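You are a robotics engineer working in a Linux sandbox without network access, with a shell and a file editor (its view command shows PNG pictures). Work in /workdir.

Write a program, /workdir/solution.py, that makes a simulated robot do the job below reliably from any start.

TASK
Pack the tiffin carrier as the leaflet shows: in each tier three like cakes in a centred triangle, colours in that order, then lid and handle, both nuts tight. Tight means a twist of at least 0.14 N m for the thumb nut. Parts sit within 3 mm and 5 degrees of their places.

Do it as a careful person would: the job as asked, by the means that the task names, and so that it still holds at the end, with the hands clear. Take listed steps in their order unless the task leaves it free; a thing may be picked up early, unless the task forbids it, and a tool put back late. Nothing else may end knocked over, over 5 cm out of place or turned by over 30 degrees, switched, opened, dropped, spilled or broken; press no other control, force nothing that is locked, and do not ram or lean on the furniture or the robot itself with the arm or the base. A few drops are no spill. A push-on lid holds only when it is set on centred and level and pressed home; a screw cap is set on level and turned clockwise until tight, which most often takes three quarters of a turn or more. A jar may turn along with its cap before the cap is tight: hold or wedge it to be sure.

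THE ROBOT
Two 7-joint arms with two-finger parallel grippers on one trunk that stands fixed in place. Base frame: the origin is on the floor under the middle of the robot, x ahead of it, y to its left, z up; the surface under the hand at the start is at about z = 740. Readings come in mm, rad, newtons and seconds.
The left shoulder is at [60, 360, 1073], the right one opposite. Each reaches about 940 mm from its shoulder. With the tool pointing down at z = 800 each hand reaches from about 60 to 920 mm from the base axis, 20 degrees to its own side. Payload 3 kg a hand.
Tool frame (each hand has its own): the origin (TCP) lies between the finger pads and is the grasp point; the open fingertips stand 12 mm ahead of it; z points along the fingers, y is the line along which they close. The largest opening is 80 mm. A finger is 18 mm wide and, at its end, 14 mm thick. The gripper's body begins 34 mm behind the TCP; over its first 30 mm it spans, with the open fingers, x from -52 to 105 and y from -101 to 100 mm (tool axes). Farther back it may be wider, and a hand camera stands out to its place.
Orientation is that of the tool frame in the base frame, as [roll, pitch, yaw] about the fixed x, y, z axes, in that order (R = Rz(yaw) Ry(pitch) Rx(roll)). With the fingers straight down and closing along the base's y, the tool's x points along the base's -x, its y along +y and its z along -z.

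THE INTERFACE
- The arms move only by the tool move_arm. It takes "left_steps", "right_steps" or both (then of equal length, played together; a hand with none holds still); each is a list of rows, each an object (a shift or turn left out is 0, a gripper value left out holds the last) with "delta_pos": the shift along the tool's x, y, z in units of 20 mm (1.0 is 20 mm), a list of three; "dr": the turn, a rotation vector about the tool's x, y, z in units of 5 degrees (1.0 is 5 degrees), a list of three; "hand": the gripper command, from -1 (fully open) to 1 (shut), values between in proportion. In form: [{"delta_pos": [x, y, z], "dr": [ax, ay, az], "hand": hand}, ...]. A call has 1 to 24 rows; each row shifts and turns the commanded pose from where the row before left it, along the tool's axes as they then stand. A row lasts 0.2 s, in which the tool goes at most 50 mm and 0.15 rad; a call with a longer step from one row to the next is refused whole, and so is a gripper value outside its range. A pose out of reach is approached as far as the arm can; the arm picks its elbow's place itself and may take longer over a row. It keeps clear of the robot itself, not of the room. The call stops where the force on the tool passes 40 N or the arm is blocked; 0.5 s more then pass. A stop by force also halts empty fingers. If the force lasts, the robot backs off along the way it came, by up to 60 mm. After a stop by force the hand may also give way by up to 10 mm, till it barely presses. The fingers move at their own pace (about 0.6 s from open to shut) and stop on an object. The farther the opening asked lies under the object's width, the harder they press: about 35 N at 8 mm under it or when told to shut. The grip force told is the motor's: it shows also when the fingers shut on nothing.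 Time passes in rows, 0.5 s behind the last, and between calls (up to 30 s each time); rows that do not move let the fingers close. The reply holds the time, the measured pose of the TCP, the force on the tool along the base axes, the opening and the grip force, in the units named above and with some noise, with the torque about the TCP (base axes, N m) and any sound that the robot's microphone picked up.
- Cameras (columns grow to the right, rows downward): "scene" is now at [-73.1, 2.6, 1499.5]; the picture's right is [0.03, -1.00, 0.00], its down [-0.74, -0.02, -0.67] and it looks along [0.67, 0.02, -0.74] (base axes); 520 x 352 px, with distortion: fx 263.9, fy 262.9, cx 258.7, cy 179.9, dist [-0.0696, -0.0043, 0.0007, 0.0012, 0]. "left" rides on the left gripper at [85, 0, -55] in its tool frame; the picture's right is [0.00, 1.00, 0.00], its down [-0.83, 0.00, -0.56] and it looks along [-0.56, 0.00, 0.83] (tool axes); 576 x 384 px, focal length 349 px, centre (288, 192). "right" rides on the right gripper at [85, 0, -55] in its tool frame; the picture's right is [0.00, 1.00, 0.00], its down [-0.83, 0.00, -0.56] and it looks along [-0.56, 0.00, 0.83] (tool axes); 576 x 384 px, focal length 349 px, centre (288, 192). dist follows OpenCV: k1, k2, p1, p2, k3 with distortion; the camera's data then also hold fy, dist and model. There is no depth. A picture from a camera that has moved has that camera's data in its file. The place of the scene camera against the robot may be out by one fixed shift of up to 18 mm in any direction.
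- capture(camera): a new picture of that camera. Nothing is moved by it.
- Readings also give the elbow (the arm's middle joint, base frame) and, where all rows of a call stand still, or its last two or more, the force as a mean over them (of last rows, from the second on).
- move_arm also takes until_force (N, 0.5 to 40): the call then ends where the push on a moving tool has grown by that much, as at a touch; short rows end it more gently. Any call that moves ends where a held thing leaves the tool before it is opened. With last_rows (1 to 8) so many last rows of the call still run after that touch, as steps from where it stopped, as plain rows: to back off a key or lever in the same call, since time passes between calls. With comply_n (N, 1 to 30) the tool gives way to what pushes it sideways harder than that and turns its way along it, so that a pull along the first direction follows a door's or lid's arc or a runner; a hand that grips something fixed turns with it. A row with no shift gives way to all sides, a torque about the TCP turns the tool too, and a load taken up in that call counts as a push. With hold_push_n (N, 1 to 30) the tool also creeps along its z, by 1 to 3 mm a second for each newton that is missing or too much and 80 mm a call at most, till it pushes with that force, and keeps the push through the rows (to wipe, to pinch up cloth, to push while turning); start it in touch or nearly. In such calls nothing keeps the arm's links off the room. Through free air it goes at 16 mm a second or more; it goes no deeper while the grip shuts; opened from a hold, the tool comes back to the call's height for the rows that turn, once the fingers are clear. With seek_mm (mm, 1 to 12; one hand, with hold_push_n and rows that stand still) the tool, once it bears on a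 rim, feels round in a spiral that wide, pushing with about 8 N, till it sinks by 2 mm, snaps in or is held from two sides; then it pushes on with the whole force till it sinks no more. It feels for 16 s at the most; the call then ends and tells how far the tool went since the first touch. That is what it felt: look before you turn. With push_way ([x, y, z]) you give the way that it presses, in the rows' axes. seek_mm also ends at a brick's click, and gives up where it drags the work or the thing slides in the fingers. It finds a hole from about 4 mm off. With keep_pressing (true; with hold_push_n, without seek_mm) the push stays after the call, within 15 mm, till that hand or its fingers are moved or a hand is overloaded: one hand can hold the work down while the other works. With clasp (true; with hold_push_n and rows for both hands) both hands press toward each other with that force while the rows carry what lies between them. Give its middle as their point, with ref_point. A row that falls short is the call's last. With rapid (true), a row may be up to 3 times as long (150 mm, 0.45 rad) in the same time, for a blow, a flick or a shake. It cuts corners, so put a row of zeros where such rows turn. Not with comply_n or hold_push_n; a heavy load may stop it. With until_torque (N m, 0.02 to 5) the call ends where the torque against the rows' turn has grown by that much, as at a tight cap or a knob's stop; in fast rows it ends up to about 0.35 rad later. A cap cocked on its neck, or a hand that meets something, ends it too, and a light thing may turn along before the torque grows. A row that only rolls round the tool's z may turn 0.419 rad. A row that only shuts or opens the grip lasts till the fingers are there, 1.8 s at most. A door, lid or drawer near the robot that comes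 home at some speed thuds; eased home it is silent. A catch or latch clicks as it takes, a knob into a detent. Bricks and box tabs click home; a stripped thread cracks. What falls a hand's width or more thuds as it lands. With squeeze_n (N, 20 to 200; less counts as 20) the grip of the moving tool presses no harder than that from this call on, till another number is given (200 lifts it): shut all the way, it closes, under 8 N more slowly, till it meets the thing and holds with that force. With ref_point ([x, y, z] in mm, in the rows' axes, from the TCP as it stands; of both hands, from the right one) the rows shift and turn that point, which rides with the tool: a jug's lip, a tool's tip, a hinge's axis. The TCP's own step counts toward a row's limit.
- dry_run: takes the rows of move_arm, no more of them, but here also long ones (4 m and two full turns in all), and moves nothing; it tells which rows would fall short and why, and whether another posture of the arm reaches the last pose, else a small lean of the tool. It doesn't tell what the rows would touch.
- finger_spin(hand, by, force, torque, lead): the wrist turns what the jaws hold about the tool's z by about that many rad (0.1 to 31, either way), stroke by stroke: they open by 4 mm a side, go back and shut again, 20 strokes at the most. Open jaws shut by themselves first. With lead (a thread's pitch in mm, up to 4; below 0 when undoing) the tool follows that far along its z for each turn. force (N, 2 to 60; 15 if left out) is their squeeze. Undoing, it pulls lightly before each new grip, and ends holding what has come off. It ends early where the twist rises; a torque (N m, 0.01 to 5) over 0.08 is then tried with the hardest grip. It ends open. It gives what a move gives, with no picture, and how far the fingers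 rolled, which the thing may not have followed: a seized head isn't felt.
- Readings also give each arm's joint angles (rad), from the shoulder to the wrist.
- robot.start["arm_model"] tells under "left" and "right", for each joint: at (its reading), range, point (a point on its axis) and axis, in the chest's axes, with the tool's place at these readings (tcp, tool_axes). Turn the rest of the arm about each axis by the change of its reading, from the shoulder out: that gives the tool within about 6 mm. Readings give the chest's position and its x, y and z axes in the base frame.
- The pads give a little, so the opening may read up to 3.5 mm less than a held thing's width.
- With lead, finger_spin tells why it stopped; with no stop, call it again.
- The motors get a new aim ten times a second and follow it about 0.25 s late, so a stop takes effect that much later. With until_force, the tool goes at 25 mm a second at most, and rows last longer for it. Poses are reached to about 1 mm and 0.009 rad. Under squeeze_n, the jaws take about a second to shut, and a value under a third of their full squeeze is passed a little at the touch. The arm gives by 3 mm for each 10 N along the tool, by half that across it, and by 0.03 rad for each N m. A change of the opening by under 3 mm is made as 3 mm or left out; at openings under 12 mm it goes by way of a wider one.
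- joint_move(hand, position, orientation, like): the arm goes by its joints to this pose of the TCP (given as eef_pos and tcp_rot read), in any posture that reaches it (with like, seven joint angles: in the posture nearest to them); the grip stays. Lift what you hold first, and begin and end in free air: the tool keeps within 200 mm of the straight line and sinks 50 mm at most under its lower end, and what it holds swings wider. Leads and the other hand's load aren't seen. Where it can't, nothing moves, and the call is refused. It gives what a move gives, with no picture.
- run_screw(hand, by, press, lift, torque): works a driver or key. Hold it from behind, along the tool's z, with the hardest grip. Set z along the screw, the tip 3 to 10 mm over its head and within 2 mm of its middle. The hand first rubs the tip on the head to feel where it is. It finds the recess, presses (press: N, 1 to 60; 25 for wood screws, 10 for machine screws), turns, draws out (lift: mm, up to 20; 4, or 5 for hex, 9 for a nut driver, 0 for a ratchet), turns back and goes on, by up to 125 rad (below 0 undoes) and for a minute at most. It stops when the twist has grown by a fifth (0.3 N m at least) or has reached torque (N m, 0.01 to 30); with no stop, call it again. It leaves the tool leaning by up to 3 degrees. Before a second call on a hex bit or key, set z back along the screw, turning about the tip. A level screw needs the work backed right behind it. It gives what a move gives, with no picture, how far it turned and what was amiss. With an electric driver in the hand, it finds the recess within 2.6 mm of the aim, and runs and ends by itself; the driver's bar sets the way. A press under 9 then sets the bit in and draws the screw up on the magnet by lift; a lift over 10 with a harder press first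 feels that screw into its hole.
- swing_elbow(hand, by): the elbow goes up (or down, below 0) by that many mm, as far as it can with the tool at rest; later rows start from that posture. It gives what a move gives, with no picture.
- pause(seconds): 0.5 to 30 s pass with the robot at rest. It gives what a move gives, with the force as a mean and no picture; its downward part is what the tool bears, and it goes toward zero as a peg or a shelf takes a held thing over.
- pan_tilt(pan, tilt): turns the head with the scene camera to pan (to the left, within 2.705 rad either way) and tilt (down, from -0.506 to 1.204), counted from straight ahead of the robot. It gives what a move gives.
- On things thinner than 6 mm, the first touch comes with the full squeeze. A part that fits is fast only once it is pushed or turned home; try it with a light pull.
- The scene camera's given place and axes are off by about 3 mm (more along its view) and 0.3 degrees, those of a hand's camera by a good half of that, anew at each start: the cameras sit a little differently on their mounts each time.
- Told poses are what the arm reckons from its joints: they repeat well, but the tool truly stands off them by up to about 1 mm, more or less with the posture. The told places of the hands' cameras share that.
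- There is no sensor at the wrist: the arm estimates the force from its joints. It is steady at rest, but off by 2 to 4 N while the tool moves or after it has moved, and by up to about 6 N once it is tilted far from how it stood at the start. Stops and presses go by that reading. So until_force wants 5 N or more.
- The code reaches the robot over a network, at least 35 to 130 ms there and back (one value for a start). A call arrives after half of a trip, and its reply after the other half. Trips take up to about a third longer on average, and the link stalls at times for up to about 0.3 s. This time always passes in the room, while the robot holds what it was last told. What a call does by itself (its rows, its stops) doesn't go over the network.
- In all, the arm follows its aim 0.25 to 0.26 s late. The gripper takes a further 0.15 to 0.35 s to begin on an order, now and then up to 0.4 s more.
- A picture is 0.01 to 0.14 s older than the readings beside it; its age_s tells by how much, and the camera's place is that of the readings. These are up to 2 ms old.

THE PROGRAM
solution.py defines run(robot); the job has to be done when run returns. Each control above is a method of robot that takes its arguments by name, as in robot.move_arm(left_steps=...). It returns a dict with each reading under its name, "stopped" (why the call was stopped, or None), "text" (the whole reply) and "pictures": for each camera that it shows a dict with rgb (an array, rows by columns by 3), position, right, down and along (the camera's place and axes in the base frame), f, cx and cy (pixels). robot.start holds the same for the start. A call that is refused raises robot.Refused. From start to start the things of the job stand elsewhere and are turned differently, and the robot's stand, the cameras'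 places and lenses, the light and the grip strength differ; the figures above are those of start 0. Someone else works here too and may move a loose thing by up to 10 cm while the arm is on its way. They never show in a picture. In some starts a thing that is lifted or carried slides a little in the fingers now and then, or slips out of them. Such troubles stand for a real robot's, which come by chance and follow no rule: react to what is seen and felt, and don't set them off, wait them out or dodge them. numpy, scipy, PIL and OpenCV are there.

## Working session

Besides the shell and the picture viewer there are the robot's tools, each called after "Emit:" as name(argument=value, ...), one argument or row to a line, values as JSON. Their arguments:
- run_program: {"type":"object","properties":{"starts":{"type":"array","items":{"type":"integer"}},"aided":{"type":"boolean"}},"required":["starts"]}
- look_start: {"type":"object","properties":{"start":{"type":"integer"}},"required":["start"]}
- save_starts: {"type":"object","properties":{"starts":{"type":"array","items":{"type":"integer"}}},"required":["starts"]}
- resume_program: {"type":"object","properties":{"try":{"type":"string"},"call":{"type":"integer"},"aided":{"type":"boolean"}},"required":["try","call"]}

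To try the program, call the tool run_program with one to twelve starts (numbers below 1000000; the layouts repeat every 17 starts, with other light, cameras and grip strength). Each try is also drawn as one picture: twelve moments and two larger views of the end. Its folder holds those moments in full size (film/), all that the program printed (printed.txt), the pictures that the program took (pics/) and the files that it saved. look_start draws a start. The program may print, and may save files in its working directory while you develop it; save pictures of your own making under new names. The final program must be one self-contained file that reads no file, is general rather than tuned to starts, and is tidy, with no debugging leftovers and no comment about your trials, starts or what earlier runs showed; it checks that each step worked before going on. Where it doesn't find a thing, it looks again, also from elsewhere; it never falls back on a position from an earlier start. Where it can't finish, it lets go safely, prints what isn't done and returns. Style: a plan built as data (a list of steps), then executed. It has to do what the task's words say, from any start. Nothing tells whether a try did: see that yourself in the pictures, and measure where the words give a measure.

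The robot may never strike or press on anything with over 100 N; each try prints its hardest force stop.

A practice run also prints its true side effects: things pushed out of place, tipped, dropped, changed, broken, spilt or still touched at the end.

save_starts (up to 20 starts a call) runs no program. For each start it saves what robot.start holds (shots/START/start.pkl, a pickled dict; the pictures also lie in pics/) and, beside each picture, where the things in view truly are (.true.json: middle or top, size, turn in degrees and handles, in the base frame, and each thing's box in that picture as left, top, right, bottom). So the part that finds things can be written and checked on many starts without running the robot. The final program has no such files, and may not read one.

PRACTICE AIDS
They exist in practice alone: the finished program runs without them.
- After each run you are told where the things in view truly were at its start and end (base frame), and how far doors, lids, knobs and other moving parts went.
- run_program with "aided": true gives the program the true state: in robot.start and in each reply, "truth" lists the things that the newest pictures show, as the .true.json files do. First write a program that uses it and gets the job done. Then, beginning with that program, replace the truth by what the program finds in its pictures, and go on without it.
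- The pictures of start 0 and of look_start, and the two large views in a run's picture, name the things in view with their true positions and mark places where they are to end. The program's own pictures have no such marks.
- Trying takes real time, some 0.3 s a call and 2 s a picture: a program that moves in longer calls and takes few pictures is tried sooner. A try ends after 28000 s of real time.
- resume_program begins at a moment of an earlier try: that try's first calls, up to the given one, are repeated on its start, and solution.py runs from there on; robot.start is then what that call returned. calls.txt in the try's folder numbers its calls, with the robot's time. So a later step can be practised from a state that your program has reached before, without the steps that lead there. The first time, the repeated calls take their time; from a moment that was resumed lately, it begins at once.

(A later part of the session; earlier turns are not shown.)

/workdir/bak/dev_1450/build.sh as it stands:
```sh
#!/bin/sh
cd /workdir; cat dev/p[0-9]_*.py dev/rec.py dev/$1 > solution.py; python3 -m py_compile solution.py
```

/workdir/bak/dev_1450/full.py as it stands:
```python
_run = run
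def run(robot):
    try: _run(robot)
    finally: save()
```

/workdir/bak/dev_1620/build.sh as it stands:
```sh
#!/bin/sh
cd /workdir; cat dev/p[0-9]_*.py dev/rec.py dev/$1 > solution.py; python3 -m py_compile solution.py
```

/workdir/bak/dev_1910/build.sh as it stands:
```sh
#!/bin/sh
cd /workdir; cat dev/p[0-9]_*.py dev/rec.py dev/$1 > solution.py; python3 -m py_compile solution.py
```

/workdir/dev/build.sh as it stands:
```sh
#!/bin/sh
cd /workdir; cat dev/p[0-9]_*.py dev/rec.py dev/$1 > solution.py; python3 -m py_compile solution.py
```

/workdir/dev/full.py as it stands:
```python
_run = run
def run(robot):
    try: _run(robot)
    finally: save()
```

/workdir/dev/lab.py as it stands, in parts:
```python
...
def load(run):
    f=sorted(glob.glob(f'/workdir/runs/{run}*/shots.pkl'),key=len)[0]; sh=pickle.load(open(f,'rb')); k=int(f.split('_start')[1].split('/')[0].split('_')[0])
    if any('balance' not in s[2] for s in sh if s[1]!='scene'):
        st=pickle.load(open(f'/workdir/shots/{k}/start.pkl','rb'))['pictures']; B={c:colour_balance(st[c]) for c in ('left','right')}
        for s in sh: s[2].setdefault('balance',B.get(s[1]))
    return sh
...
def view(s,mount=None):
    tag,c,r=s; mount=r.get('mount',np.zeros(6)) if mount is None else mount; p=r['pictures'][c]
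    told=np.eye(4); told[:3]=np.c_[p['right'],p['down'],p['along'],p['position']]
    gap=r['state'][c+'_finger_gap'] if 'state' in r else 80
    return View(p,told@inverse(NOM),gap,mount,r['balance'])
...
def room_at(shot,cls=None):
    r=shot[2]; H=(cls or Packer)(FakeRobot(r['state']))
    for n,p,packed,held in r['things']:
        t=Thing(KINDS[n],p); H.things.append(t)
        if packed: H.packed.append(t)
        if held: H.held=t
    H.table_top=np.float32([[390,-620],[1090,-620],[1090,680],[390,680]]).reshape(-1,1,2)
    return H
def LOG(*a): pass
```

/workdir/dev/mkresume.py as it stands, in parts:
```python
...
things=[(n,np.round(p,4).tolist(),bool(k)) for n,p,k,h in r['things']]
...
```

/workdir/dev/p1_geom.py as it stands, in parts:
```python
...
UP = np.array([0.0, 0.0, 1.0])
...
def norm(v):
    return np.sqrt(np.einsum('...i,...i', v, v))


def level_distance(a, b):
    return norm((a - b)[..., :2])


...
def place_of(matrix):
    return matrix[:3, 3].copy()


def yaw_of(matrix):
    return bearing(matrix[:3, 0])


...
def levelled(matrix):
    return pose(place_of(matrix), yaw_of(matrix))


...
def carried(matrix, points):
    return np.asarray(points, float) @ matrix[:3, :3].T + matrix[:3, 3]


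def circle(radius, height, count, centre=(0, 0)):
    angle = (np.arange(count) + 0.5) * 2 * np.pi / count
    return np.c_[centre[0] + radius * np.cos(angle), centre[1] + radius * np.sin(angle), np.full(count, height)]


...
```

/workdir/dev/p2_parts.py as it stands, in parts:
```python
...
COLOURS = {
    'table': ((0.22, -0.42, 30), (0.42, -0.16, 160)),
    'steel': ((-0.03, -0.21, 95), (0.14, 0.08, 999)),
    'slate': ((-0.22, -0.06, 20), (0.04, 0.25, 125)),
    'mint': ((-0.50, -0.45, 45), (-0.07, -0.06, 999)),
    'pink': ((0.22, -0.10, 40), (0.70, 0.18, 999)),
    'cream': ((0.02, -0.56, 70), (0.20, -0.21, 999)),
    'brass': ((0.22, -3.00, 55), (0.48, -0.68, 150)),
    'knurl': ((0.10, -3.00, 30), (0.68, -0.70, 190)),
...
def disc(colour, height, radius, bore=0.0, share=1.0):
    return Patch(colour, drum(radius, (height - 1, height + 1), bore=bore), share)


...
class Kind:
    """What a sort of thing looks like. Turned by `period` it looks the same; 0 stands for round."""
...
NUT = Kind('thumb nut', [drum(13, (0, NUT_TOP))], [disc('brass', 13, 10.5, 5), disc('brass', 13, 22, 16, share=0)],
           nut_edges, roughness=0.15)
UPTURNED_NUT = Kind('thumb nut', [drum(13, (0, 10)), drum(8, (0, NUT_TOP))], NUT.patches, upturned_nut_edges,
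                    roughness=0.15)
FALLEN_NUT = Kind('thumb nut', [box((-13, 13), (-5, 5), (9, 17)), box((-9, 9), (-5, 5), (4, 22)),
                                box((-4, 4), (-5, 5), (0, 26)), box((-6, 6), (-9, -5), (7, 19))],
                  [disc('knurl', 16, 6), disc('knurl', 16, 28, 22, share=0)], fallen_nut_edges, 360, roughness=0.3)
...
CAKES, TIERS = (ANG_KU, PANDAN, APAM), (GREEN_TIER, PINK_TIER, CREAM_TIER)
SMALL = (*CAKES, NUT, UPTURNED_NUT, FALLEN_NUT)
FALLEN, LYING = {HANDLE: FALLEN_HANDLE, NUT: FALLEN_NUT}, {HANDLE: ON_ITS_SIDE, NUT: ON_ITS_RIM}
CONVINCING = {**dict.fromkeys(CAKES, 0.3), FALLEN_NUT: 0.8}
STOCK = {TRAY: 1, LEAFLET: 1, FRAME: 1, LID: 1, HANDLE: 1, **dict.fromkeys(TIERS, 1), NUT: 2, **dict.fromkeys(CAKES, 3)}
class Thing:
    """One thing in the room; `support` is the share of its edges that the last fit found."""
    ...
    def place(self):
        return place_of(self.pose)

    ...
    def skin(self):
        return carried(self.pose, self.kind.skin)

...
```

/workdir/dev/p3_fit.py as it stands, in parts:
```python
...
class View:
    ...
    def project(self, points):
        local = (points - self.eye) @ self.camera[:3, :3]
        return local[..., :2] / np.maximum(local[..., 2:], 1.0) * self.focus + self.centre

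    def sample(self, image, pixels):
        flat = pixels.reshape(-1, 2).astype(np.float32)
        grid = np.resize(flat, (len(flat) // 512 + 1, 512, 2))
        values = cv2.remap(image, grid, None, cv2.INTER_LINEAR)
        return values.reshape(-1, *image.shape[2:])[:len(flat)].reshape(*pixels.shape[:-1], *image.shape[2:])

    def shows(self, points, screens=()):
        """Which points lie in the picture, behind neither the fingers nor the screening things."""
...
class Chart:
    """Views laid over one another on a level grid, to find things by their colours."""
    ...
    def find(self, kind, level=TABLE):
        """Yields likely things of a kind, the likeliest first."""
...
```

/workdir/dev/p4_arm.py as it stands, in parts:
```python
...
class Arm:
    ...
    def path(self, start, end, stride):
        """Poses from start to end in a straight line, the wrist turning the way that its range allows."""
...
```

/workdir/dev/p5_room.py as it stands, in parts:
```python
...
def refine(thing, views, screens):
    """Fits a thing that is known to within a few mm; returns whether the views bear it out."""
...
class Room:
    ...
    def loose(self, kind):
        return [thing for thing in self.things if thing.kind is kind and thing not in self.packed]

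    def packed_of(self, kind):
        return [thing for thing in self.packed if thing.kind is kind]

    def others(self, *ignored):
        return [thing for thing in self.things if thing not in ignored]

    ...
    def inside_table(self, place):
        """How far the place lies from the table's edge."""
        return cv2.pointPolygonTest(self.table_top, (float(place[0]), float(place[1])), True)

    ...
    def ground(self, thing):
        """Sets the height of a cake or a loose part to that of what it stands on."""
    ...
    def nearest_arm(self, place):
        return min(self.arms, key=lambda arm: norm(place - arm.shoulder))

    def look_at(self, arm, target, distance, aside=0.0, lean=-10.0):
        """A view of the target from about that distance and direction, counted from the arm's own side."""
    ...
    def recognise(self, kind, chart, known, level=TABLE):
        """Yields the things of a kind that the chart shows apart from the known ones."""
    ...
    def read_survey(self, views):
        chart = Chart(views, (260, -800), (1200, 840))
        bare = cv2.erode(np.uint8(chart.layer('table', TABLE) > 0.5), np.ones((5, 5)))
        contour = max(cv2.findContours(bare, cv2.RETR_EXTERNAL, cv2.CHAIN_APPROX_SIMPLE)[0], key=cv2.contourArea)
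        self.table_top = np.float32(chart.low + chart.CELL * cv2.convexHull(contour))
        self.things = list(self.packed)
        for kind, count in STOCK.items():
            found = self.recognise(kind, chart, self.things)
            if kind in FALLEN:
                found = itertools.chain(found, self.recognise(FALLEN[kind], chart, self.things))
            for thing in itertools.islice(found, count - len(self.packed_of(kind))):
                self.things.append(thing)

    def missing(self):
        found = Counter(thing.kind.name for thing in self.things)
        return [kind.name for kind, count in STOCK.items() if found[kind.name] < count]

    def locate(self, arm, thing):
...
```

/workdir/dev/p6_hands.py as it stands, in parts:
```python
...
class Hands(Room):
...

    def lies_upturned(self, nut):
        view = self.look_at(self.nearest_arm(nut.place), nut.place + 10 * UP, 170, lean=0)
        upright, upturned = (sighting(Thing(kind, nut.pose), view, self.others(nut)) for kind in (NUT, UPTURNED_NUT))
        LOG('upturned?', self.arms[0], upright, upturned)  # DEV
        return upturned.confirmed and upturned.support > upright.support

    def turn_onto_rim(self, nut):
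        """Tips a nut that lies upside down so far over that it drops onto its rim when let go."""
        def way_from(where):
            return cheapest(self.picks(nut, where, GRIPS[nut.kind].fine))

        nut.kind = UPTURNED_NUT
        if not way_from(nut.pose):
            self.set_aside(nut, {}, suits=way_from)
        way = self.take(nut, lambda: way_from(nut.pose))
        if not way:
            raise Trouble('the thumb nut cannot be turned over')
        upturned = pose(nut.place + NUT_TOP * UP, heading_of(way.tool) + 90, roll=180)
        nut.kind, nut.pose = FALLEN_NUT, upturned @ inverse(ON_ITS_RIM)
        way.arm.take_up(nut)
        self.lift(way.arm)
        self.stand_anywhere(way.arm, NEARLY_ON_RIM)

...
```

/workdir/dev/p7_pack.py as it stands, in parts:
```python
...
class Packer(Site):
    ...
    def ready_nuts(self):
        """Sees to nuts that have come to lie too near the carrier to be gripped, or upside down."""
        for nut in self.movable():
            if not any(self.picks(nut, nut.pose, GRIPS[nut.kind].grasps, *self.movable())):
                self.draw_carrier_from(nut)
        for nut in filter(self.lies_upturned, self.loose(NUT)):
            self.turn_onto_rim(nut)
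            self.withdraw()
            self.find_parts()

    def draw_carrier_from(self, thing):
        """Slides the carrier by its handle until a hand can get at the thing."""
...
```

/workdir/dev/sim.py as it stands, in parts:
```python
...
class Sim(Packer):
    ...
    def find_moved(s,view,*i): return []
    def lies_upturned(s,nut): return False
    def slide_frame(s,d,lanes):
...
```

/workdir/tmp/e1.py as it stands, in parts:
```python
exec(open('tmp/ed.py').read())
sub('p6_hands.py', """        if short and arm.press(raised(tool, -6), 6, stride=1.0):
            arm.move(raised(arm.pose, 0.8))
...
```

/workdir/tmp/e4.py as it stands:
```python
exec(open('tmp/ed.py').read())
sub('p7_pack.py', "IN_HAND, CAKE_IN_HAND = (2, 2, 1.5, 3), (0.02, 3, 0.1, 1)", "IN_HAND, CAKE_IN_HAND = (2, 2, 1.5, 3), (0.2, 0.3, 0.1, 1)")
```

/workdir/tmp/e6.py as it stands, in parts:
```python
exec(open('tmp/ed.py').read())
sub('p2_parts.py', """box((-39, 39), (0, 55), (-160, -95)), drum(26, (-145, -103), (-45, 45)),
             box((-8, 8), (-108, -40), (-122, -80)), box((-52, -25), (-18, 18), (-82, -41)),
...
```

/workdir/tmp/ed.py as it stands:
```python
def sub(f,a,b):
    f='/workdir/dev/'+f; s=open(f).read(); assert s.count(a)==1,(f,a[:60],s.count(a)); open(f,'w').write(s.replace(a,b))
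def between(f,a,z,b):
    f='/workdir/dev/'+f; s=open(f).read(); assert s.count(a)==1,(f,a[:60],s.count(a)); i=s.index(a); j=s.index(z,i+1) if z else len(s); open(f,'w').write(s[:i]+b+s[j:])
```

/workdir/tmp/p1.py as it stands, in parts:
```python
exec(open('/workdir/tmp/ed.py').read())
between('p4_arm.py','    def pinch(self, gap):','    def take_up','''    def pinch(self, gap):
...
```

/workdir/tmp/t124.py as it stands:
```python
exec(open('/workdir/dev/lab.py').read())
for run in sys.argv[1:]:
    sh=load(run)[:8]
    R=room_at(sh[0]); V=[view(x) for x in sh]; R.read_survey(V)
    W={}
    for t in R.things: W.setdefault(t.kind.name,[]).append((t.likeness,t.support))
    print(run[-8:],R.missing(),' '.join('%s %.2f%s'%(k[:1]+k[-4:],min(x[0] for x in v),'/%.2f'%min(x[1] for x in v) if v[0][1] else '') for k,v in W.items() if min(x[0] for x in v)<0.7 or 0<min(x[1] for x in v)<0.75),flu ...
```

```bash
cd /workdir; cat > tmp/t142.py <<'E'
exec(open('/workdir/dev/lab.py').read())
out=[]
for f in sorted(glob.glob('/workdir/runs/077*/shots.pkl')+glob.glob('/workdir/runs/08[78]*/shots.pkl')):
    run=f.split('/')[3]; sh=load(run)
    R=room_at(sh[0]); V=[view(x) for x in sh[:8]]; R.read_survey(V)
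    for t in R.things:
        if t.kind.name not in ('thumb nut','yellow cake'): continue
        pts=carried(levelled(t.pose),np.vstack([circle(r,14 if 'nut' in t.kind.name else 24,16) for r in (6,8,10)]))
        for i,v in enumerate(V):
            if v.shows(pts).all():
                u=v.project(pts); c=np.median(v.sample(np.float32(v.chroma),u),0); w=v.sample(v.steepness,u).mean()
                out.append((run,t.kind.name,t.kind is FALLEN_NUT,i,*c,w,t.likeness,v.sample(np.float32(v.overexposed.any(2)),u).mean()))
pickle.dump(out,open('/workdir/tmp/nutcol.pkl','wb'))
for n in ('thumb nut','yellow cake'):
    a=np.array([o[4:] for o in out if o[1]==n and o[7]>.15]); print(n,len(a)); print(np.percentile(a,[0,1,5,25,50,75,95,99,100],axis=0))
for o in out:
    if o[1]=='thumb nut' and (o[6]>135 or o[8]<.6) and o[7]>.15: print(o[0],o[2],o[3],np.array(o[4:]))
E
python3 tmp/t142.py
```

```text
thumb nut 184
[[  0.25  -1.37  93.03   0.15   0.55   0.  ]
 [  0.27  -1.32  94.17   0.15   0.81   0.  ]
 [  0.29  -1.25  99.39   0.16   0.91   0.  ]
 [  0.3   -1.21 108.74   0.24   0.98   0.  ]
 [  0.31  -1.17 117.     0.35   1.     0.  ]
 [  0.32  -1.13 123.86   0.51   1.     0.  ]
 [  0.33  -1.08 140.     0.8    1.     0.  ]
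 [  0.33  -1.02 168.92   0.97   1.     0.  ]
 [  0.34  -0.99 191.8    0.98   1.     0.  ]]
yellow cake 264
[[  0.    -1.16 146.83   0.17   0.92   0.  ]
 [  0.    -1.13 150.6    0.17   0.92   0.  ]
 [  0.07  -1.12 159.67   0.2    0.94   0.  ]
 [  0.21  -1.09 174.32   0.34   0.99   0.  ]
 [  0.22  -1.07 184.05   0.47   1.     0.  ]
 [  0.24  -1.04 196.07   0.74   1.     0.12]
 [  0.25  -0.96 217.     0.96   1.     1.  ]
 [  0.25  -0.87 230.13   0.98   1.     1.  ]
 [  0.26  -0.82 234.55   0.99   1.     1.  ]]
077_start212 False 5 [  0.31  -1.29 141.66   0.58   1.     0.  ]
077_start212 False 6 [  0.32  -1.3  139.08   0.2    1.     0.  ]
077_start254 False 7 [  0.31  -1.19 135.22   0.25   1.     0.  ]
077_start281 False 5 [  0.3   -1.18 137.09   0.36   0.99   0.  ]
087_start300 False 2 [  0.32  -1.22 141.86   0.37   1.     0.  ]
087_start300 False 2 [  0.3   -1.11 147.73   0.95   0.87   0.  ]
087_start303 False 4 [  0.26  -1.05 147.9    0.93   0.55   0.  ]
087_start303 False 7 [  0.25  -1.04 166.79   0.51   0.55   0.  ]
087_start307 False 4 [  0.33  -1.22 135.39   0.48   0.92   0.  ]
087_start307 False 5 [  0.3   -1.1  147.07   0.98   0.92   0.  ]
087_start307 False 6 [  0.32  -1.14 136.02   0.41   0.92   0.  ]
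087_start307 False 7 [  0.33  -1.23 137.12   0.24   0.92   0.  ]
087_start311 False 2 [  0.33  -1.21 140.16   0.42   0.96   0.  ]
088_start317 False 6 [  0.31  -1.2  148.92   0.7    0.91   0.  ]
088_start317 False 7 [  0.3   -1.12 135.3    0.23   0.91   0.  ]
088_start320 True 4 [  0.27  -1.03 191.8    0.93   0.95   0.  ]
088_start320 True 7 [  0.27  -1.02 179.35   0.51   0.95   0.  ]
```

```bash
cd /workdir; cat tmp/t104.py; for r in 054 058 059 060 061 062 063 064 067 068 071 078 080 088; do python3 tmp/t104.py $r 2>/dev/null | grep -v "lean  0" | cut -c1-140; done; grep -l "0.1 \* tilt_of(tool)), 6" runs/*/solution.py | head -2
```

```text
import glob,re,sys
for d in sorted(glob.glob('/workdir/runs/%s*_start*'%sys.argv[1])):
    L=open(d+'/log.txt').read().split('\n')
    P=lambda l:[float(x) for x in re.search(r'-> \[\s*(\S+)\s+(\S+)\s+(\S+?)\s*\] h (\S+) t (\S+) F \[\s*(\S+)\s+(\S+)\s+(\S+?)\s*\].* gap (\S+) grip (\S+)',l).groups()]
    for i,l in enumerate(L):
        if 'n2 [0.0]' in l and 758<P(l)[2]<766 and P(l)[8]<8:
            j=i+1
            while P(L[j])[2]<770 and 0.5<P(L[j])[8]<8: j+=1
            S=[P(x) for x in L[i:j]]; a,b=S[0],S[-1]
            print(d[-12:],'lean %2.0f z %.1f..%.1f gap %.1f->%.1f grip %.0f moved %3.0f turn %3.0f Fzmax %.1f'%(a[4],a[2],max(s[2] for s in S),a[8],b[8],a[9],((a[0]-b[0])**2+(a[1]-b[1])**2)**.5,(b[3]-a[3]+180)%360-180,max(s[7] for s in S)),'SLIP' if P(L[j])[8]<0.5 else '')
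/058_start63 lean 14 z 762.2..763.6 gap 3.2->2.7 grip 38 moved 106 turn  -0 Fzmax 0.0 
/059_start30 lean 14 z 762.3..766.2 gap 4.0->2.9 grip 44 moved  93 turn -46 Fzmax 15.1 
064_start105 lean 14 z 762.2..762.2 gap 4.2->4.2 grip 37 moved   0 turn   0 Fzmax 1.4 
064_start105 lean 14 z 762.2..766.3 gap 4.2->2.9 grip 37 moved 127 turn   0 Fzmax 11.8 SLIP
064_start107 lean 14 z 762.4..763.3 gap 3.0->2.7 grip 34 moved  30 turn  45 Fzmax 2.6 
064_start109 lean 14 z 761.9..762.6 gap 4.1->4.1 grip 28 moved  44 turn   0 Fzmax 1.4 
067_start114 lean 14 z 763.4..764.4 gap 2.7->2.7 grip 35 moved 106 turn   0 Fzmax 1.6 
067_start115 lean 14 z 763.4..763.4 gap 3.8->3.8 grip 34 moved   0 turn   0 Fzmax -0.4 SLIP
067_start115 lean 14 z 763.6..765.1 gap 3.8->3.5 grip 33 moved  47 turn  13 Fzmax 1.4 SLIP
067_start115 lean 14 z 763.3..765.9 gap 4.1->2.9 grip 33 moved  80 turn   0 Fzmax 15.0 
067_start115 lean 14 z 763.1..765.6 gap 4.1->2.9 grip 33 moved  20 turn   0 Fzmax 2.8 
067_start122 lean  1 z 760.3..761.3 gap 4.1->4.1 grip 32 moved 102 turn   0 Fzmax 0.2 
068_start124 lean 14 z 761.4..762.4 gap 4.2->4.2 grip 26 moved  64 turn  45 Fzmax 1.0 
068_start126 lean 14 z 762.2..762.3 gap 3.9->3.8 grip 44 moved  45 turn  -0 Fzmax 0.7 
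068_start131 lean 14 z 762.6..763.8 gap 2.9->2.9 grip 40 moved 106 turn   0 Fzmax 0.6 
068_start132 lean 14 z 762.0..762.2 gap 4.0->3.8 grip 27 moved  94 turn -45 Fzmax 1.7 
071_start141 lean 13 z 762.6..762.6 gap 3.1->2.9 grip 26 moved  41 turn   0 Fzmax 3.5 
078_start277 lean 14 z 762.1..762.1 gap 4.2->3.4 grip 31 moved  40 turn   0 Fzmax 2.1 
078_start284 lean 14 z 761.9..762.0 gap 3.0->2.9 grip 38 moved 105 turn  -0 Fzmax 2.9 
080_start209 lean 14 z 762.6..762.8 gap 3.1->3.7 grip 26 moved  32 turn -23 Fzmax 5.3 
080_start234 lean 14 z 761.9..762.0 gap 4.2->4.2 grip 25 moved 126 turn  31 Fzmax 3.6 
080_start234 lean 14 z 761.9..762.1 gap 4.4->4.4 grip 25 moved  41 turn   0 Fzmax 6.1 
080_start277 lean 14 z 762.1..762.2 gap 3.0->2.7 grip 32 moved  41 turn  -0 Fzmax 2.3 
080_start287 lean  1 z 761.8..762.4 gap 4.4->4.4 grip 21 moved  72 turn   0 Fzmax 1.6 
088_start313 lean 14 z 762.2..762.2 gap 3.9->3.9 grip 44 moved  45 turn   0 Fzmax 3.8 
088_start318 lean 14 z 762.0..762.1 gap 3.1->2.9 grip 36 moved  38 turn  -0 Fzmax 4.3 
088_start318 lean 14 z 762.0..762.1 gap 4.1->4.3 grip 36 moved  83 turn   0 Fzmax 5.5 
088_start319 lean 14 z 762.3..762.3 gap 3.9->3.9 grip 28 moved   3 turn  -1 Fzmax 3.7 
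088_start319 lean 14 z 762.2..762.5 gap 4.2->3.4 grip 28 moved 188 turn -45 Fzmax 5.7 
runs/070_start134/solution.py
runs/071_start135/solution.py
```

```bash
cd /workdir; cat > tmp/t143.py <<'E'
exec(open('/workdir/dev/lab.py').read())
import time
S={}
for f in sorted(glob.glob('/workdir/runs/077*/shots.pkl')+glob.glob('/workdir/runs/08[78]*/shots.pkl')):
    run=f.split('/')[3]
    if not os.path.exists(f'/workdir/tmp/sv_{run}.pkl'): pickle.dump(load(run)[:8],open(f'/workdir/tmp/sv_{run}.pkl','wb'))
    sh=pickle.load(open(f'/workdir/tmp/sv_{run}.pkl','rb'))
    R=room_at(sh[0]); V=[view(x) for x in sh[:8]]; R.read_survey(V)
    for t in R.things:
        if t.kind.name not in ('thumb nut','yellow cake'): continue
        for k,nm in ((NUT,'NUT'),(FALLEN_NUT,'FALLEN')):
            g=Thing(k,levelled(t.pose)); refine(g,V,[u for u in R.others(t) if u.kind not in CAKES]); S.setdefault((t.kind.name,nm),[]).append(g.support)
for k,v in S.items(): print(k,len(v),np.percentile(v,[0,5,25,50,75,95,100]))
E
python3 tmp/t143.py; for r in 081 082 079; do python3 - <<E
exec(open('/workdir/dev/lab.py').read())
sh=load('$r')
print('$r',len(sh),[(i,[(place_of(p).round().tolist(),round(yaw_of(p))) for n,p,pk,l in s[2]['things'] if 'nut' in n and not pk]) for i,s in enumerate(sh) if i%6==0])
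E
done
```

```text
('thumb nut', 'NUT') 72 [1. 1. 1. 1. 1. 1. 1.]
('thumb nut', 'FALLEN') 72 [0.7  0.77 0.81 0.86 0.91 0.96 0.97]
('yellow cake', 'NUT') 108 [0.23 0.25 0.28 0.3  0.31 0.34 0.37]
('yellow cake', 'FALLEN') 108 [0.47 0.52 0.55 0.56 0.58 0.6  0.62]
081 57 [(0, [([761.0, 360.0, 740.0], 0)]), (6, [([761.0, 360.0, 740.0], 0)]), (12, [([604.0, 173.0, 740.0], 95)]), (18, [([604.0, 172.0, 740.0], 94)]), (24, [([603.0, 172.0, 865.0], 94)]), (30, [([548.0, 384.0, 740.0], 69)]), (36, [([541.0, 380.0, 740.0], 0)]), (42, [([541.0, 380.0, 740.0], 0)]), (48, [([540.0, 381.0, 740.0], 0)]), (54, [])]
082 38 [(0, [([548.0, 384.0, 740.0], 69)]), (6, [([548.0, 384.0, 740.0], 69)]), (12, [([465.0, 520.0, 740.0], 0)]), (18, [([466.0, 519.0, 765.0], 0)]), (24, [([466.0, 518.0, 740.0], 0)]), (30, [([466.0, 518.0, 740.0], 0)]), (36, [])]
079 16 [(0, []), (6, []), (12, [])]
```

```bash
cd /workdir; cat > tmp/t144.py <<'E'
exec(open('/workdir/dev/lab.py').read())
for run,rng in (('081',range(11,48)),('082',range(0,34)),('088_start320',range(155,166))):
    sh=load(run)
    for i in rng:
        R=room_at(sh[i]); v=view(sh[i]); nuts=[t for t in R.things if t.kind is NUT and t not in R.packed and t.place[2]<742]
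        for t in nuts:
            d=norm(t.place-v.eye)
            if d<300 and v.shows(t.skin[::5],R.others(t)).mean()>.9:
                out=[]
                for k in (NUT,UPTURNED_NUT,FALLEN_NUT):
                    g=Thing(k,t.pose); refine(g,[v],R.others(t)); out.append('%.2f/%d'%(g.support,g.seen))
                print(run,i,t.place.round(),round(yaw_of(t.pose)),'d %.0f'%d,out)
E
python3 tmp/t144.py
```

```text
081 17 [604. 173. 740.] 95 d 220 ['0.29/22', '0.32/28', '1.00/87']
081 18 [604. 172. 740.] 94 d 137 ['0.47/36', '0.13/12', '1.00/68']
081 32 [548. 384. 740.] 69 d 219 ['0.47/36', '0.45/40', '1.00/86']
081 33 [548. 383. 740.] 68 d 137 ['0.13/10', '0.10/9', '1.00/68']
081 34 [540. 380. 740.] 67 d 218 ['1.00/76', '0.90/79', '0.64/56']
082 14 [465. 520. 740.] 0 d 220 ['1.00/76', '0.91/79', '0.62/54']
082 15 [466. 519. 740.] 0 d 150 ['1.00/76', '0.61/57', '0.89/68']
082 30 [466. 518. 740.] 0 d 218 ['1.00/76', '0.90/79', '0.63/55']
082 31 [467. 516. 740.] 0 d 150 ['1.00/76', '0.60/56', '0.88/67']
088_start320 156 [ 418. -296.  740.] 27 d 220 ['1.00/76', '0.68/63', '0.84/72']
088_start320 157 [ 419. -296.  740.] -123 d 217 ['1.00/76', '0.89/79', '0.63/55']
088_start320 159 [ 417. -294.  740.] 95 d 170 ['1.00/76', '1.00/79', '0.59/51']
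088_start320 160 [ 417. -294.  740.] 95 d 217 ['1.00/76', '0.89/79', '0.63/55']
088_start320 162 [ 417. -294.  740.] 96 d 169 ['1.00/76', '0.99/79', '0.57/50']
088_start320 163 [ 417. -294.  740.] 96 d 217 ['1.00/76', '0.89/79', '0.64/56']
088_start320 165 [ 417. -294.  740.] 95 d 169 ['1.00/76', '1.00/79', '0.57/50']
```

```bash
cd /workdir; cat > tmp/t145.py <<'E'
exec(open('/workdir/dev/lab.py').read())
COLOURS['wide']=((0.10,-3,30),(0.68,-0.70,999)); COLOURS['mid']=((0.20,-3,55),(0.48,-0.68,999))
variants={'old':[disc('brass',13,10.5,5),disc('brass',13,22,16,share=0)],'mid':[disc('mid',13,10.5,5),disc('mid',13,22,16,share=0)],'wide':[disc('wide',13,10.5,5),disc('wide',13,22,16,share=0)],'wide2':[disc('wide',13,10.5,5),disc('wide',13,20,15,share=0)]}
S={k:[] for k in variants}
for f in sorted(glob.glob('/workdir/tmp/sv_*.pkl')):
    sh=pickle.load(open(f,'rb')); R=room_at(sh[0]); V=[view(x) for x in sh[:8]]; R.read_survey(V)
    nuts=[t.place for t in R.things if 'nut' in t.kind.name]
    chart=Chart(V,(260,-800),(1200,840))
    for k,p in variants.items():
        K=Kind('x',NUT.shape,p,nut_edges); c=[t for t in itertools.islice(chart.find(K),20) if R.inside_table(t.place)>-20]
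        good=[max([t.likeness for t in c if level_distance(t.place,n)<8],default=0) for n in nuts]; bad=[t.likeness for t in c if min(level_distance(t.place,n) for n in nuts)>=8]
        S[k].append((min(good),max(bad,default=0),sum(b>min(good) for b in bad),len(bad)))
for k,v in S.items(): print(k); print(np.percentile(v,[0,10,50,90,100],axis=0).T)
E
python3 tmp/t145.py
```

```text
old
[[0.   0.91 0.99 1.   1.  ]
 [0.   0.   0.   0.42 0.86]
 [0.   0.   0.   0.   0.  ]
 [0.   0.   0.   1.   1.  ]]
mid
[[0.95 0.96 0.99 1.   1.  ]
 [0.57 0.6  0.67 0.76 0.87]
 [0.   0.   0.   0.   0.  ]
 [4.   5.   7.   8.   9.  ]]
wide
[[ 0.85  0.91  0.95  0.98  0.99]
 [ 0.57  0.58  0.62  0.7   0.85]
 [ 0.    0.    0.    0.    0.  ]
 [ 7.    8.   10.   11.   14.  ]]
wide2
[[ 0.8   0.86  0.92  0.95  0.97]
 [ 0.53  0.54  0.57  0.66  0.85]
 [ 0.    0.    0.    0.    0.  ]
 [ 7.    9.   10.   11.   13.  ]]
```

```bash
cd /workdir; cat > tmp/e.py <<'E'
exec(open('/workdir/tmp/ed.py').read())
sub('p2_parts.py',"""    'brass': ((0.22, -3.00, 55), (0.48, -0.68, 150)),""","""    'brass': ((0.20, -3.00, 55), (0.48, -0.68, 999)),""")
sub('p2_parts.py',"""SMALL = (*CAKES, NUT, UPTURNED_NUT, FALLEN_NUT)
""","""NUT_ANY_WAY_UP = (NUT, UPTURNED_NUT, FALLEN_NUT)
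SMALL = (*CAKES, *NUT_ANY_WAY_UP)
""")
sub('p5_room.py',"""        for kind, count in STOCK.items():
            found = self.recognise(kind, chart, self.things)
            if kind in FALLEN:
                found = itertools.chain(found, self.recognise(FALLEN[kind], chart, self.things))
            for thing in itertools.islice(found, count - len(self.packed_of(kind))):
                self.things.append(thing)

    def missing(self):
        found = Counter(thing.kind.name for thing in self.things)
        return [kind.name for kind, count in STOCK.items() if found[kind.name] < count]
""","""        for kind in (*STOCK, *FALLEN.values()):
            for thing in itertools.islice(self.recognise(kind, chart, self.things), self.missing()[kind.name]):
                self.things.append(thing)

    def missing(self):
        \"\"\"How many things of each name have not been found.\"\"\"
        wanted = Counter({kind.name: count for kind, count in STOCK.items()})
        return wanted - Counter(thing.kind.name for thing in self.things)
""")
between('p6_hands.py',"    def lies_upturned(self, nut):","    def turn_onto_rim",'''    def examine(self, nut):
        """Tells from close by whether a nut stands upright, upside down or on its rim."""
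        view = self.look_at(self.nearest_arm(nut.place), nut.place + 10 * UP, 170, lean=0)
        guesses = [Thing(kind, nut.pose) for kind in NUT_ANY_WAY_UP]
        borne_out = [guess for guess in guesses if refine(guess, [view], self.others(nut))]
        LOG('examined', self.arms[0], *guesses)  # DEV
        best = max(borne_out, key=lambda guess: guess.support, default=nut)
        nut.kind, nut.pose = best.kind, best.pose
        self.ground(nut)

''')
sub('p6_hands.py',"""        nut.kind = UPTURNED_NUT
""","")
sub('p7_pack.py',"""                self.draw_carrier_from(nut)
        for nut in filter(self.lies_upturned, self.loose(NUT)):
""","""                self.draw_carrier_from(nut)
            self.examine(nut)
        for nut in self.loose(UPTURNED_NUT):
""")
E
cat tmp/ed.py; python3 tmp/e.py; grep -n -A14 "def examine" dev/p6_hands.py; grep -n -A14 "def ready_nuts" dev/p7_pack.py; sed -i 's/def lies_upturned(s,nut): return False/def examine(s,nut): pass/' dev/sim.py; ls runs | grep -E "^08[1-6]"; cat runs/08[1-6]*/printed.txt | cut -c1-160; cat dev/mkresume.py dev/resume.py | cut -c1-200
```

```text
def sub(f,a,b):
    f='/workdir/dev/'+f; s=open(f).read(); assert s.count(a)==1,(f,a[:60],s.count(a)); open(f,'w').write(s.replace(a,b))
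def between(f,a,z,b):
    f='/workdir/dev/'+f; s=open(f).read(); assert s.count(a)==1,(f,a[:60],s.count(a)); i=s.index(a); j=s.index(z,i+1) if z else len(s); open(f,'w').write(s[:i]+b+s[j:])
301:    def examine(self, nut):
302-        """Tells from close by whether a nut stands upright, upside down or on its rim."""
303-        view = self.look_at(self.nearest_arm(nut.place), nut.place + 10 * UP, 170, lean=0)
304-        guesses = [Thing(kind, nut.pose) for kind in NUT_ANY_WAY_UP]
305-        borne_out = [guess for guess in guesses if refine(guess, [view], self.others(nut))]
306-        LOG('examined', self.arms[0], *guesses)  # DEV
307-        best = max(borne_out, key=lambda guess: guess.support, default=nut)
308-        nut.kind, nut.pose = best.kind, best.pose
309-        self.ground(nut)
310-
311-    def turn_onto_rim(self, nut):
312-        """Tips a nut that lies upside down so far over that it drops onto its rim when let go."""
313-        def way_from(where):
314-            return cheapest(self.picks(nut, where, GRIPS[nut.kind].fine))
315-
76:    def ready_nuts(self):
77-        """Sees to nuts that have come to lie too near the carrier to be gripped, or upside down."""
78-        for nut in self.movable():
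79-            if not any(self.picks(nut, nut.pose, GRIPS[nut.kind].grasps, *self.movable())):
80-                self.draw_carrier_from(nut)
81-            self.examine(nut)
82-        for nut in self.loose(UPTURNED_NUT):
83-            self.turn_onto_rim(nut)
84-            self.withdraw()
85-            self.find_parts()
86-
87-    def draw_carrier_from(self, thing):
88-        """Slides the carrier by its handle until a hand can get at the thing."""
89-        frame, lane_past = self.one(FRAME), self.within_grasp(thing)
90-        slide = self.plan_slide({}, self.strain_at,
081_start204
082_start204
083_start204
084_start204
085_start204
086_start204
recover: the left arm stopped short: stopped in row 5 (left hand): the held thing left the tool; the commanded pose is now the measured one
True
second thumb nut True
hands clear True
True
second thumb nut: the left arm stopped short: stopped in row 4 (left hand): the held thing left the tool; the commanded pose is now the measured one
second thumb nut True
hands clear True
recover: there is no way to fetch the thumb nut
recover: there is no way to fetch the thumb nut
recover: there is no way to fetch the thumb nut
recover: there is no way to fetch the thumb nut
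recover: there is no way to fetch the thumb nut
recover: there is no way to fetch the thumb nut
recover: there is no way to fetch the thumb nut
recover: there is no way to fetch the thumb nut
recover: there is no way to fetch the thumb nut
recover: there is no way to fetch the thumb nut
False
second thumb nut: no thumb nut stands ready
second thumb nut: there is no way to fetch the thumb nut
second thumb nut: there is no way to fetch the thumb nut
second thumb nut: there is no way to fetch the thumb nut
second thumb nut: there is no way to fetch the thumb nut
second thumb nut: there is no way to fetch the thumb nut
second thumb nut: there is no way to fetch the thumb nut
second thumb nut: there is no way to fetch the thumb nut
second thumb nut: there is no way to fetch the thumb nut
second thumb nut: there is no way to fetch the thumb nut
second thumb nut False
flipped
True
second thumb nut: the thumb nut cannot be made out in the hand
second thumb nut: the thumb nut cannot be made out in the hand
second thumb nut: the thumb nut cannot be made out in the hand
second thumb nut: the left arm stopped short: stopped in row 4 (left hand): the held thing left the tool; the commanded pose is now the measured one
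second thumb nut False
recover: the thumb nut is not under the hand
recover: the thumb nut is not under the hand
recover: the thumb nut is not under the hand
recover: the thumb nut is not under the hand
recover: the thumb nut is not under the hand
recover: the thumb nut is not under the hand
recover: the thumb nut is not under the hand
recover: the thumb nut is not under the hand
True
second thumb nut True
hands clear True
recover: the left arm stopped short: stopped in row 4 (left hand): the held thing left the tool; the commanded pose is now the measured one
True
second thumb nut: no arm can pack the thumb nut
second thumb nut True
hands clear True
"""python3 dev/mkresume.py RUN SHOT FIRST_STEP LAST_STEP [recover]: wrapper that restores the believed state."""
exec(open('/workdir/dev/lab.py').read())
sh=load(sys.argv[1]); i=int(sys.argv[2]); r=sh[i][2]
H=room_at(sh[0]); H.read_survey([view(s) for s in sh[:8]])
last={s[1]:s[2] for s in sh[:i+1]}
things=[(n,np.round(p,4).tolist(),bool(k)) for n,p,k,h in r['things']]
open('/workdir/dev/resume.py','w').write(f'''

def run(robot):
    robot.start.setdefault('chest position', [0, 0, 1073])
    robot.start['pictures'] = {{c: robot.capture(camera=c)['pictures'][c] for c in ('left', 'right')}}
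    H = Packer(robot); ROOM.append(H)
    K = {{k.name: k for k in STOCK}}
    for n, p, k in {things}:
        H.things.append(Thing(K[n], np.array(p)))
        if k: H.packed.append(H.things[-1])
    H.table_top = np.float32({H.table_top.tolist()})
    for arm, m, b in zip(H.arms, {[last[c]['mount'].tolist() for c in ('left','right')]}, {[last[c]['balance'].tolist() for c in ('left','right')]}):
        arm.mount, arm.balance = np.array(m), np.array(b)
    if H.packed: H.site = Thing(CARRIER, H.packed[0].pose)
    try:
        if {len(sys.argv)>5}: print(carry_out(H, Step('recover', Packer.recover)))
        for step in PLAN[{sys.argv[3]}:{sys.argv[4]}] + [LAST_STEP]:
            ok = carry_out(H, step); print(step.name, ok)
            if not ok: break
    finally: save()
''')


def run(robot):
    robot.start.setdefault('chest position', [0, 0, 1073])
    robot.start['pictures'] = {c: robot.capture(camera=c)['pictures'][c] for c in ('left', 'right')}
    H = Packer(robot); ROOM.append(H)
    K = {k.name: k for k in STOCK}
    for n, p, k in [('frame', [[-0.0411, 0.9992, 0.0017, 681.5172], [-0.9992, -0.0411, -0.0003, 28.3537], [-0.0002, -0.0017, 1.0, 740.2351], [0.0, 0.0, 0.0, 1.0]], True), ('green tier', [[-0.0507, 0.9
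        H.things.append(Thing(K[n], np.array(p)))
        if k: H.packed.append(H.things[-1])
    H.table_top = np.float32([[[796.0, -544.0]], [[954.0, -542.0]], [[1082.0, -540.0]], [[1084.0, -538.0]], [[1084.0, -320.0]], [[1080.0, 652.0]], [[966.0, 744.0]], [[556.0, 746.0]], [[478.0, 746.0]],
    for arm, m, b in zip(H.arms, [[0.5954220105627683, -1.0293840954608744, -3.457428895071171, 0.00300601041974753, 0.000964344784729688, -0.0036294085020476103], [-1.6575620312314443, 1.281888909646
        arm.mount, arm.balance = np.array(m), np.array(b)
    if H.packed: H.site = Thing(CARRIER, H.packed[0].pose)
    try:
        if True: print(carry_out(H, Step('recover', Packer.recover)))
        for step in PLAN[12:13] + [LAST_STEP]:
            ok = carry_out(H, step); print(step.name, ok)
            if not ok: break
    finally: save()
```

```bash
cd /workdir; for r in 081 085 086; do echo $r; wc -l runs/${r}_start204/calls.txt; head -1 runs/${r}_start204/log.txt | cut -c1-120; t=$(head -1 runs/${r}_start204/log.txt | cut -d' ' -f2); head -2 runs/${r}_start204/calls.txt; done; grep -n "" runs/086_start204/calls.txt | awk 'NR%40==0' | tail -22; head -8 runs/086_start204/notes.txt | cut -c1-150; python3 tmp/t124.py 088_start320 087_start303 077_start212
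```

```text
081
989 runs/081_start204/calls.txt
[-1] 1559.9 l move_arm n2 [80.0]  -> [ 449.7  520.  1110.5] h -0.1 t 0.1 F [-0.7 -1.9  0.1] M [ 0.36 -0.03  0.09] gap 79
1 3.2 s move_arm
2 4.2 s move_arm
085
1678 runs/085_start204/calls.txt
[-1] 1767.7 l move_arm n12   -> [ 450.9  520.1 1111. ] h -0.1 t 0.2 F [-0.3 -2.6  0.3] M [ 0.4   0.   -0.08] gap 80.1 gr
1 3.2 s move_arm
2 4.2 s move_arm
086
1244 runs/086_start204/calls.txt
[-1] 1767.8 l move_arm n12   -> [ 451.3  520.4 1110.3] h -0.2 t 0.2 F [-0.2 -2.6  0.1] M [ 0.43  0.06 -0.13] gap 80.1 gr
1 3.2 s move_arm
2 4.2 s move_arm
400:400 770.0 s move_arm
440:440 832.3 s move_arm
480:480 895.9 s move_arm
520:520 952.7 s move_arm
560:560 1024.0 s move_arm
600:600 1092.3 s capture
640:640 1171.7 s move_arm
680:680 1319.1 s move_arm
720:720 1504.9 s move_arm
760:760 1568.6 s move_arm
800:800 1647.2 s move_arm
840:840 1726.1 s capture
880:880 1790.6 s capture
920:920 1881.3 s move_arm
960:960 1947.1 s move_arm
1000:1000 2012.1 s move_arm
1040:1040 2076.2 s move_arm
1080:1080 2143.7 s move_arm
1120:1120 2217.8 s move_arm
1160:1160 2279.2 s capture
1200:1200 2387.7 s move_arm
1240:1240 2623.3 s move_arm
[11] 1828s l carrier gap 80.1 grip 0.1 Fz 0.5 frame [681.35  28.3  740.38] yaw -92.3  tilt 0.1 sup 0.89/152
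        lid [683.09  29.34 873.63] yaw -93.9  tilt 0.1 sup 0.90/259
        handle [683.45  26.6  903.22] yaw -92.6  tilt 0.5 sup 0.95/439
[12] 1837s l upturned? gap 80.1 grip 0.0 Fz 0.6 thumb nut [580.97 223.2  739.4 ] yaw 0.0 in hand [-9.07  0.04 96.4 ] tilt 0.0 sup 0.80/61
        thumb nut [582.88 222.71 739.97] yaw 0.0 in hand [-11.04   0.05  95.83] tilt 0.0 sup 1.00/94
[14] 1850s l under gap 44.0 grip 0.0 Fz -0.7 thumb nut [582.76 222.76 740.  ] yaw -0.0 in hand [30.03 -0.13 60.57] tilt 0.0 sup 0.92/159
        thumb nut [583.06 222.15 739.71] yaw 0.0 in hand [29.56 -0.17 61.13] tilt 0.0 sup 0.91/86
[14] 1858s l taken gap 25.5 grip 44.1 Fz 0.0 thumb nut [582.85 222.57 740.  ] yaw -0.0 in hand [ 6.78 -0.06 15.96] tilt 0.0 sup 0.92/159
start320 Counter() 
start303 Counter() 
start212 Counter() 
```

```bash
cd /workdir; sed -n 858,872p runs/086_start204/calls.txt; sh dev/build.sh resume.py; python3 tmp/t143.py | head -2
```

```text
858 1764.3 s capture
859 1764.4 s capture
860 1764.6 s capture
861 1767.8 s move_arm
862 1768.8 s move_arm
863 1770.2 s move_arm
864 1770.4 s capture
865 1772.6 s move_arm
866 1772.9 s capture
867 1775.5 s move_arm
868 1775.7 s capture
869 1777.7 s move_arm
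870 1777.8 s capture
871 1780.5 s move_arm
872 1781.6 s move_arm
('thumb nut', 'NUT') 72 [1. 1. 1. 1. 1. 1. 1.]
('thumb nut', 'FALLEN') 72 [0.7  0.77 0.81 0.86 0.91 0.96 0.97]
```

Emit:
resume_program(
  try="086_start204",
  call=858,
)

```text
start 204: the program ran to its end; ended at 2265 s after 154 calls; force stops 0; side effects: none; picture: runs/089_start204/film.png
truly, at the start (base frame, mm): tiffin frame middle [643.0, 101.0, 830.0], turned -92.0 degrees; tiffin tier middle [695.0, 310.0, 763.0], turned -78.0 degrees; ang ku cake middle [422.0, 40.0, 751.0], turned -162.0 degrees; ang ku cake middle [785.0, -260.0, 751.0], turned -114.0 degrees; ang ku cake middle [414.0, -215.0, 751.0], turned -58.0 degrees; tiffin tier middle [718.0, -113.0, 763.0], turned -94.0 degrees; pandan cup cake middle [573.0, -229.0, 757.0], turned -112.0 degrees; pandan cup cake middle [417.0, -132.0, 751.0], turned 4.0 degrees; pandan cup cake middle [685.0, -339.0, 751.0], turned 87.0 degrees; tiffin tier middle [828.0, 552.0, 763.0], turned -171.0 degrees; apam cake middle [416.0, 145.0, 753.0], turned 149.0 degrees; apam cake middle [717.0, -273.0, 753.0], turned 84.0 degrees; apam cake middle [537.0, -60.0, 759.0], turned -111.0 degrees; tiffin lid middle [493.0, 315.0, 755.0], turned -117.0 degrees; tiffin handle middle [503.0, 95.0, 762.0], turned -110.0 degrees; thumb nut middle [859.0, 350.0, 747.0], turned 42.0 degrees
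truly, at the end (base frame, mm): tiffin frame middle [683.0, 27.0, 830.0], turned -94.0 degrees; tiffin tier middle [683.0, 27.0, 771.0], turned -94.0 degrees; tiffin tier middle [684.0, 28.0, 813.0], turned -94.0 degrees; tiffin tier middle [683.0, 28.0, 855.0], turned 86.0 degrees; tiffin lid middle [683.0, 28.0, 889.0], turned -141.0 degrees; tiffin handle middle [683.0, 26.0, 926.0], turned -93.0 degrees; thumb nut middle [678.0, -52.0, 917.0], turned -113.0 degrees; thumb nut middle [688.0, 106.0, 917.0], turned 150.0 degrees
True
second thumb nut True
hands clear True
```

```bash
cd /workdir; cp -r dev bak/dev_1110; python3 dev/final.py tmp/final.py; sh dev/build.sh full.py
```

```text
once: []
unused in bar_edges {'eye'}
unused in fallen_handle_edges {'eye'}
lines 2074 long [] leftovers []
```

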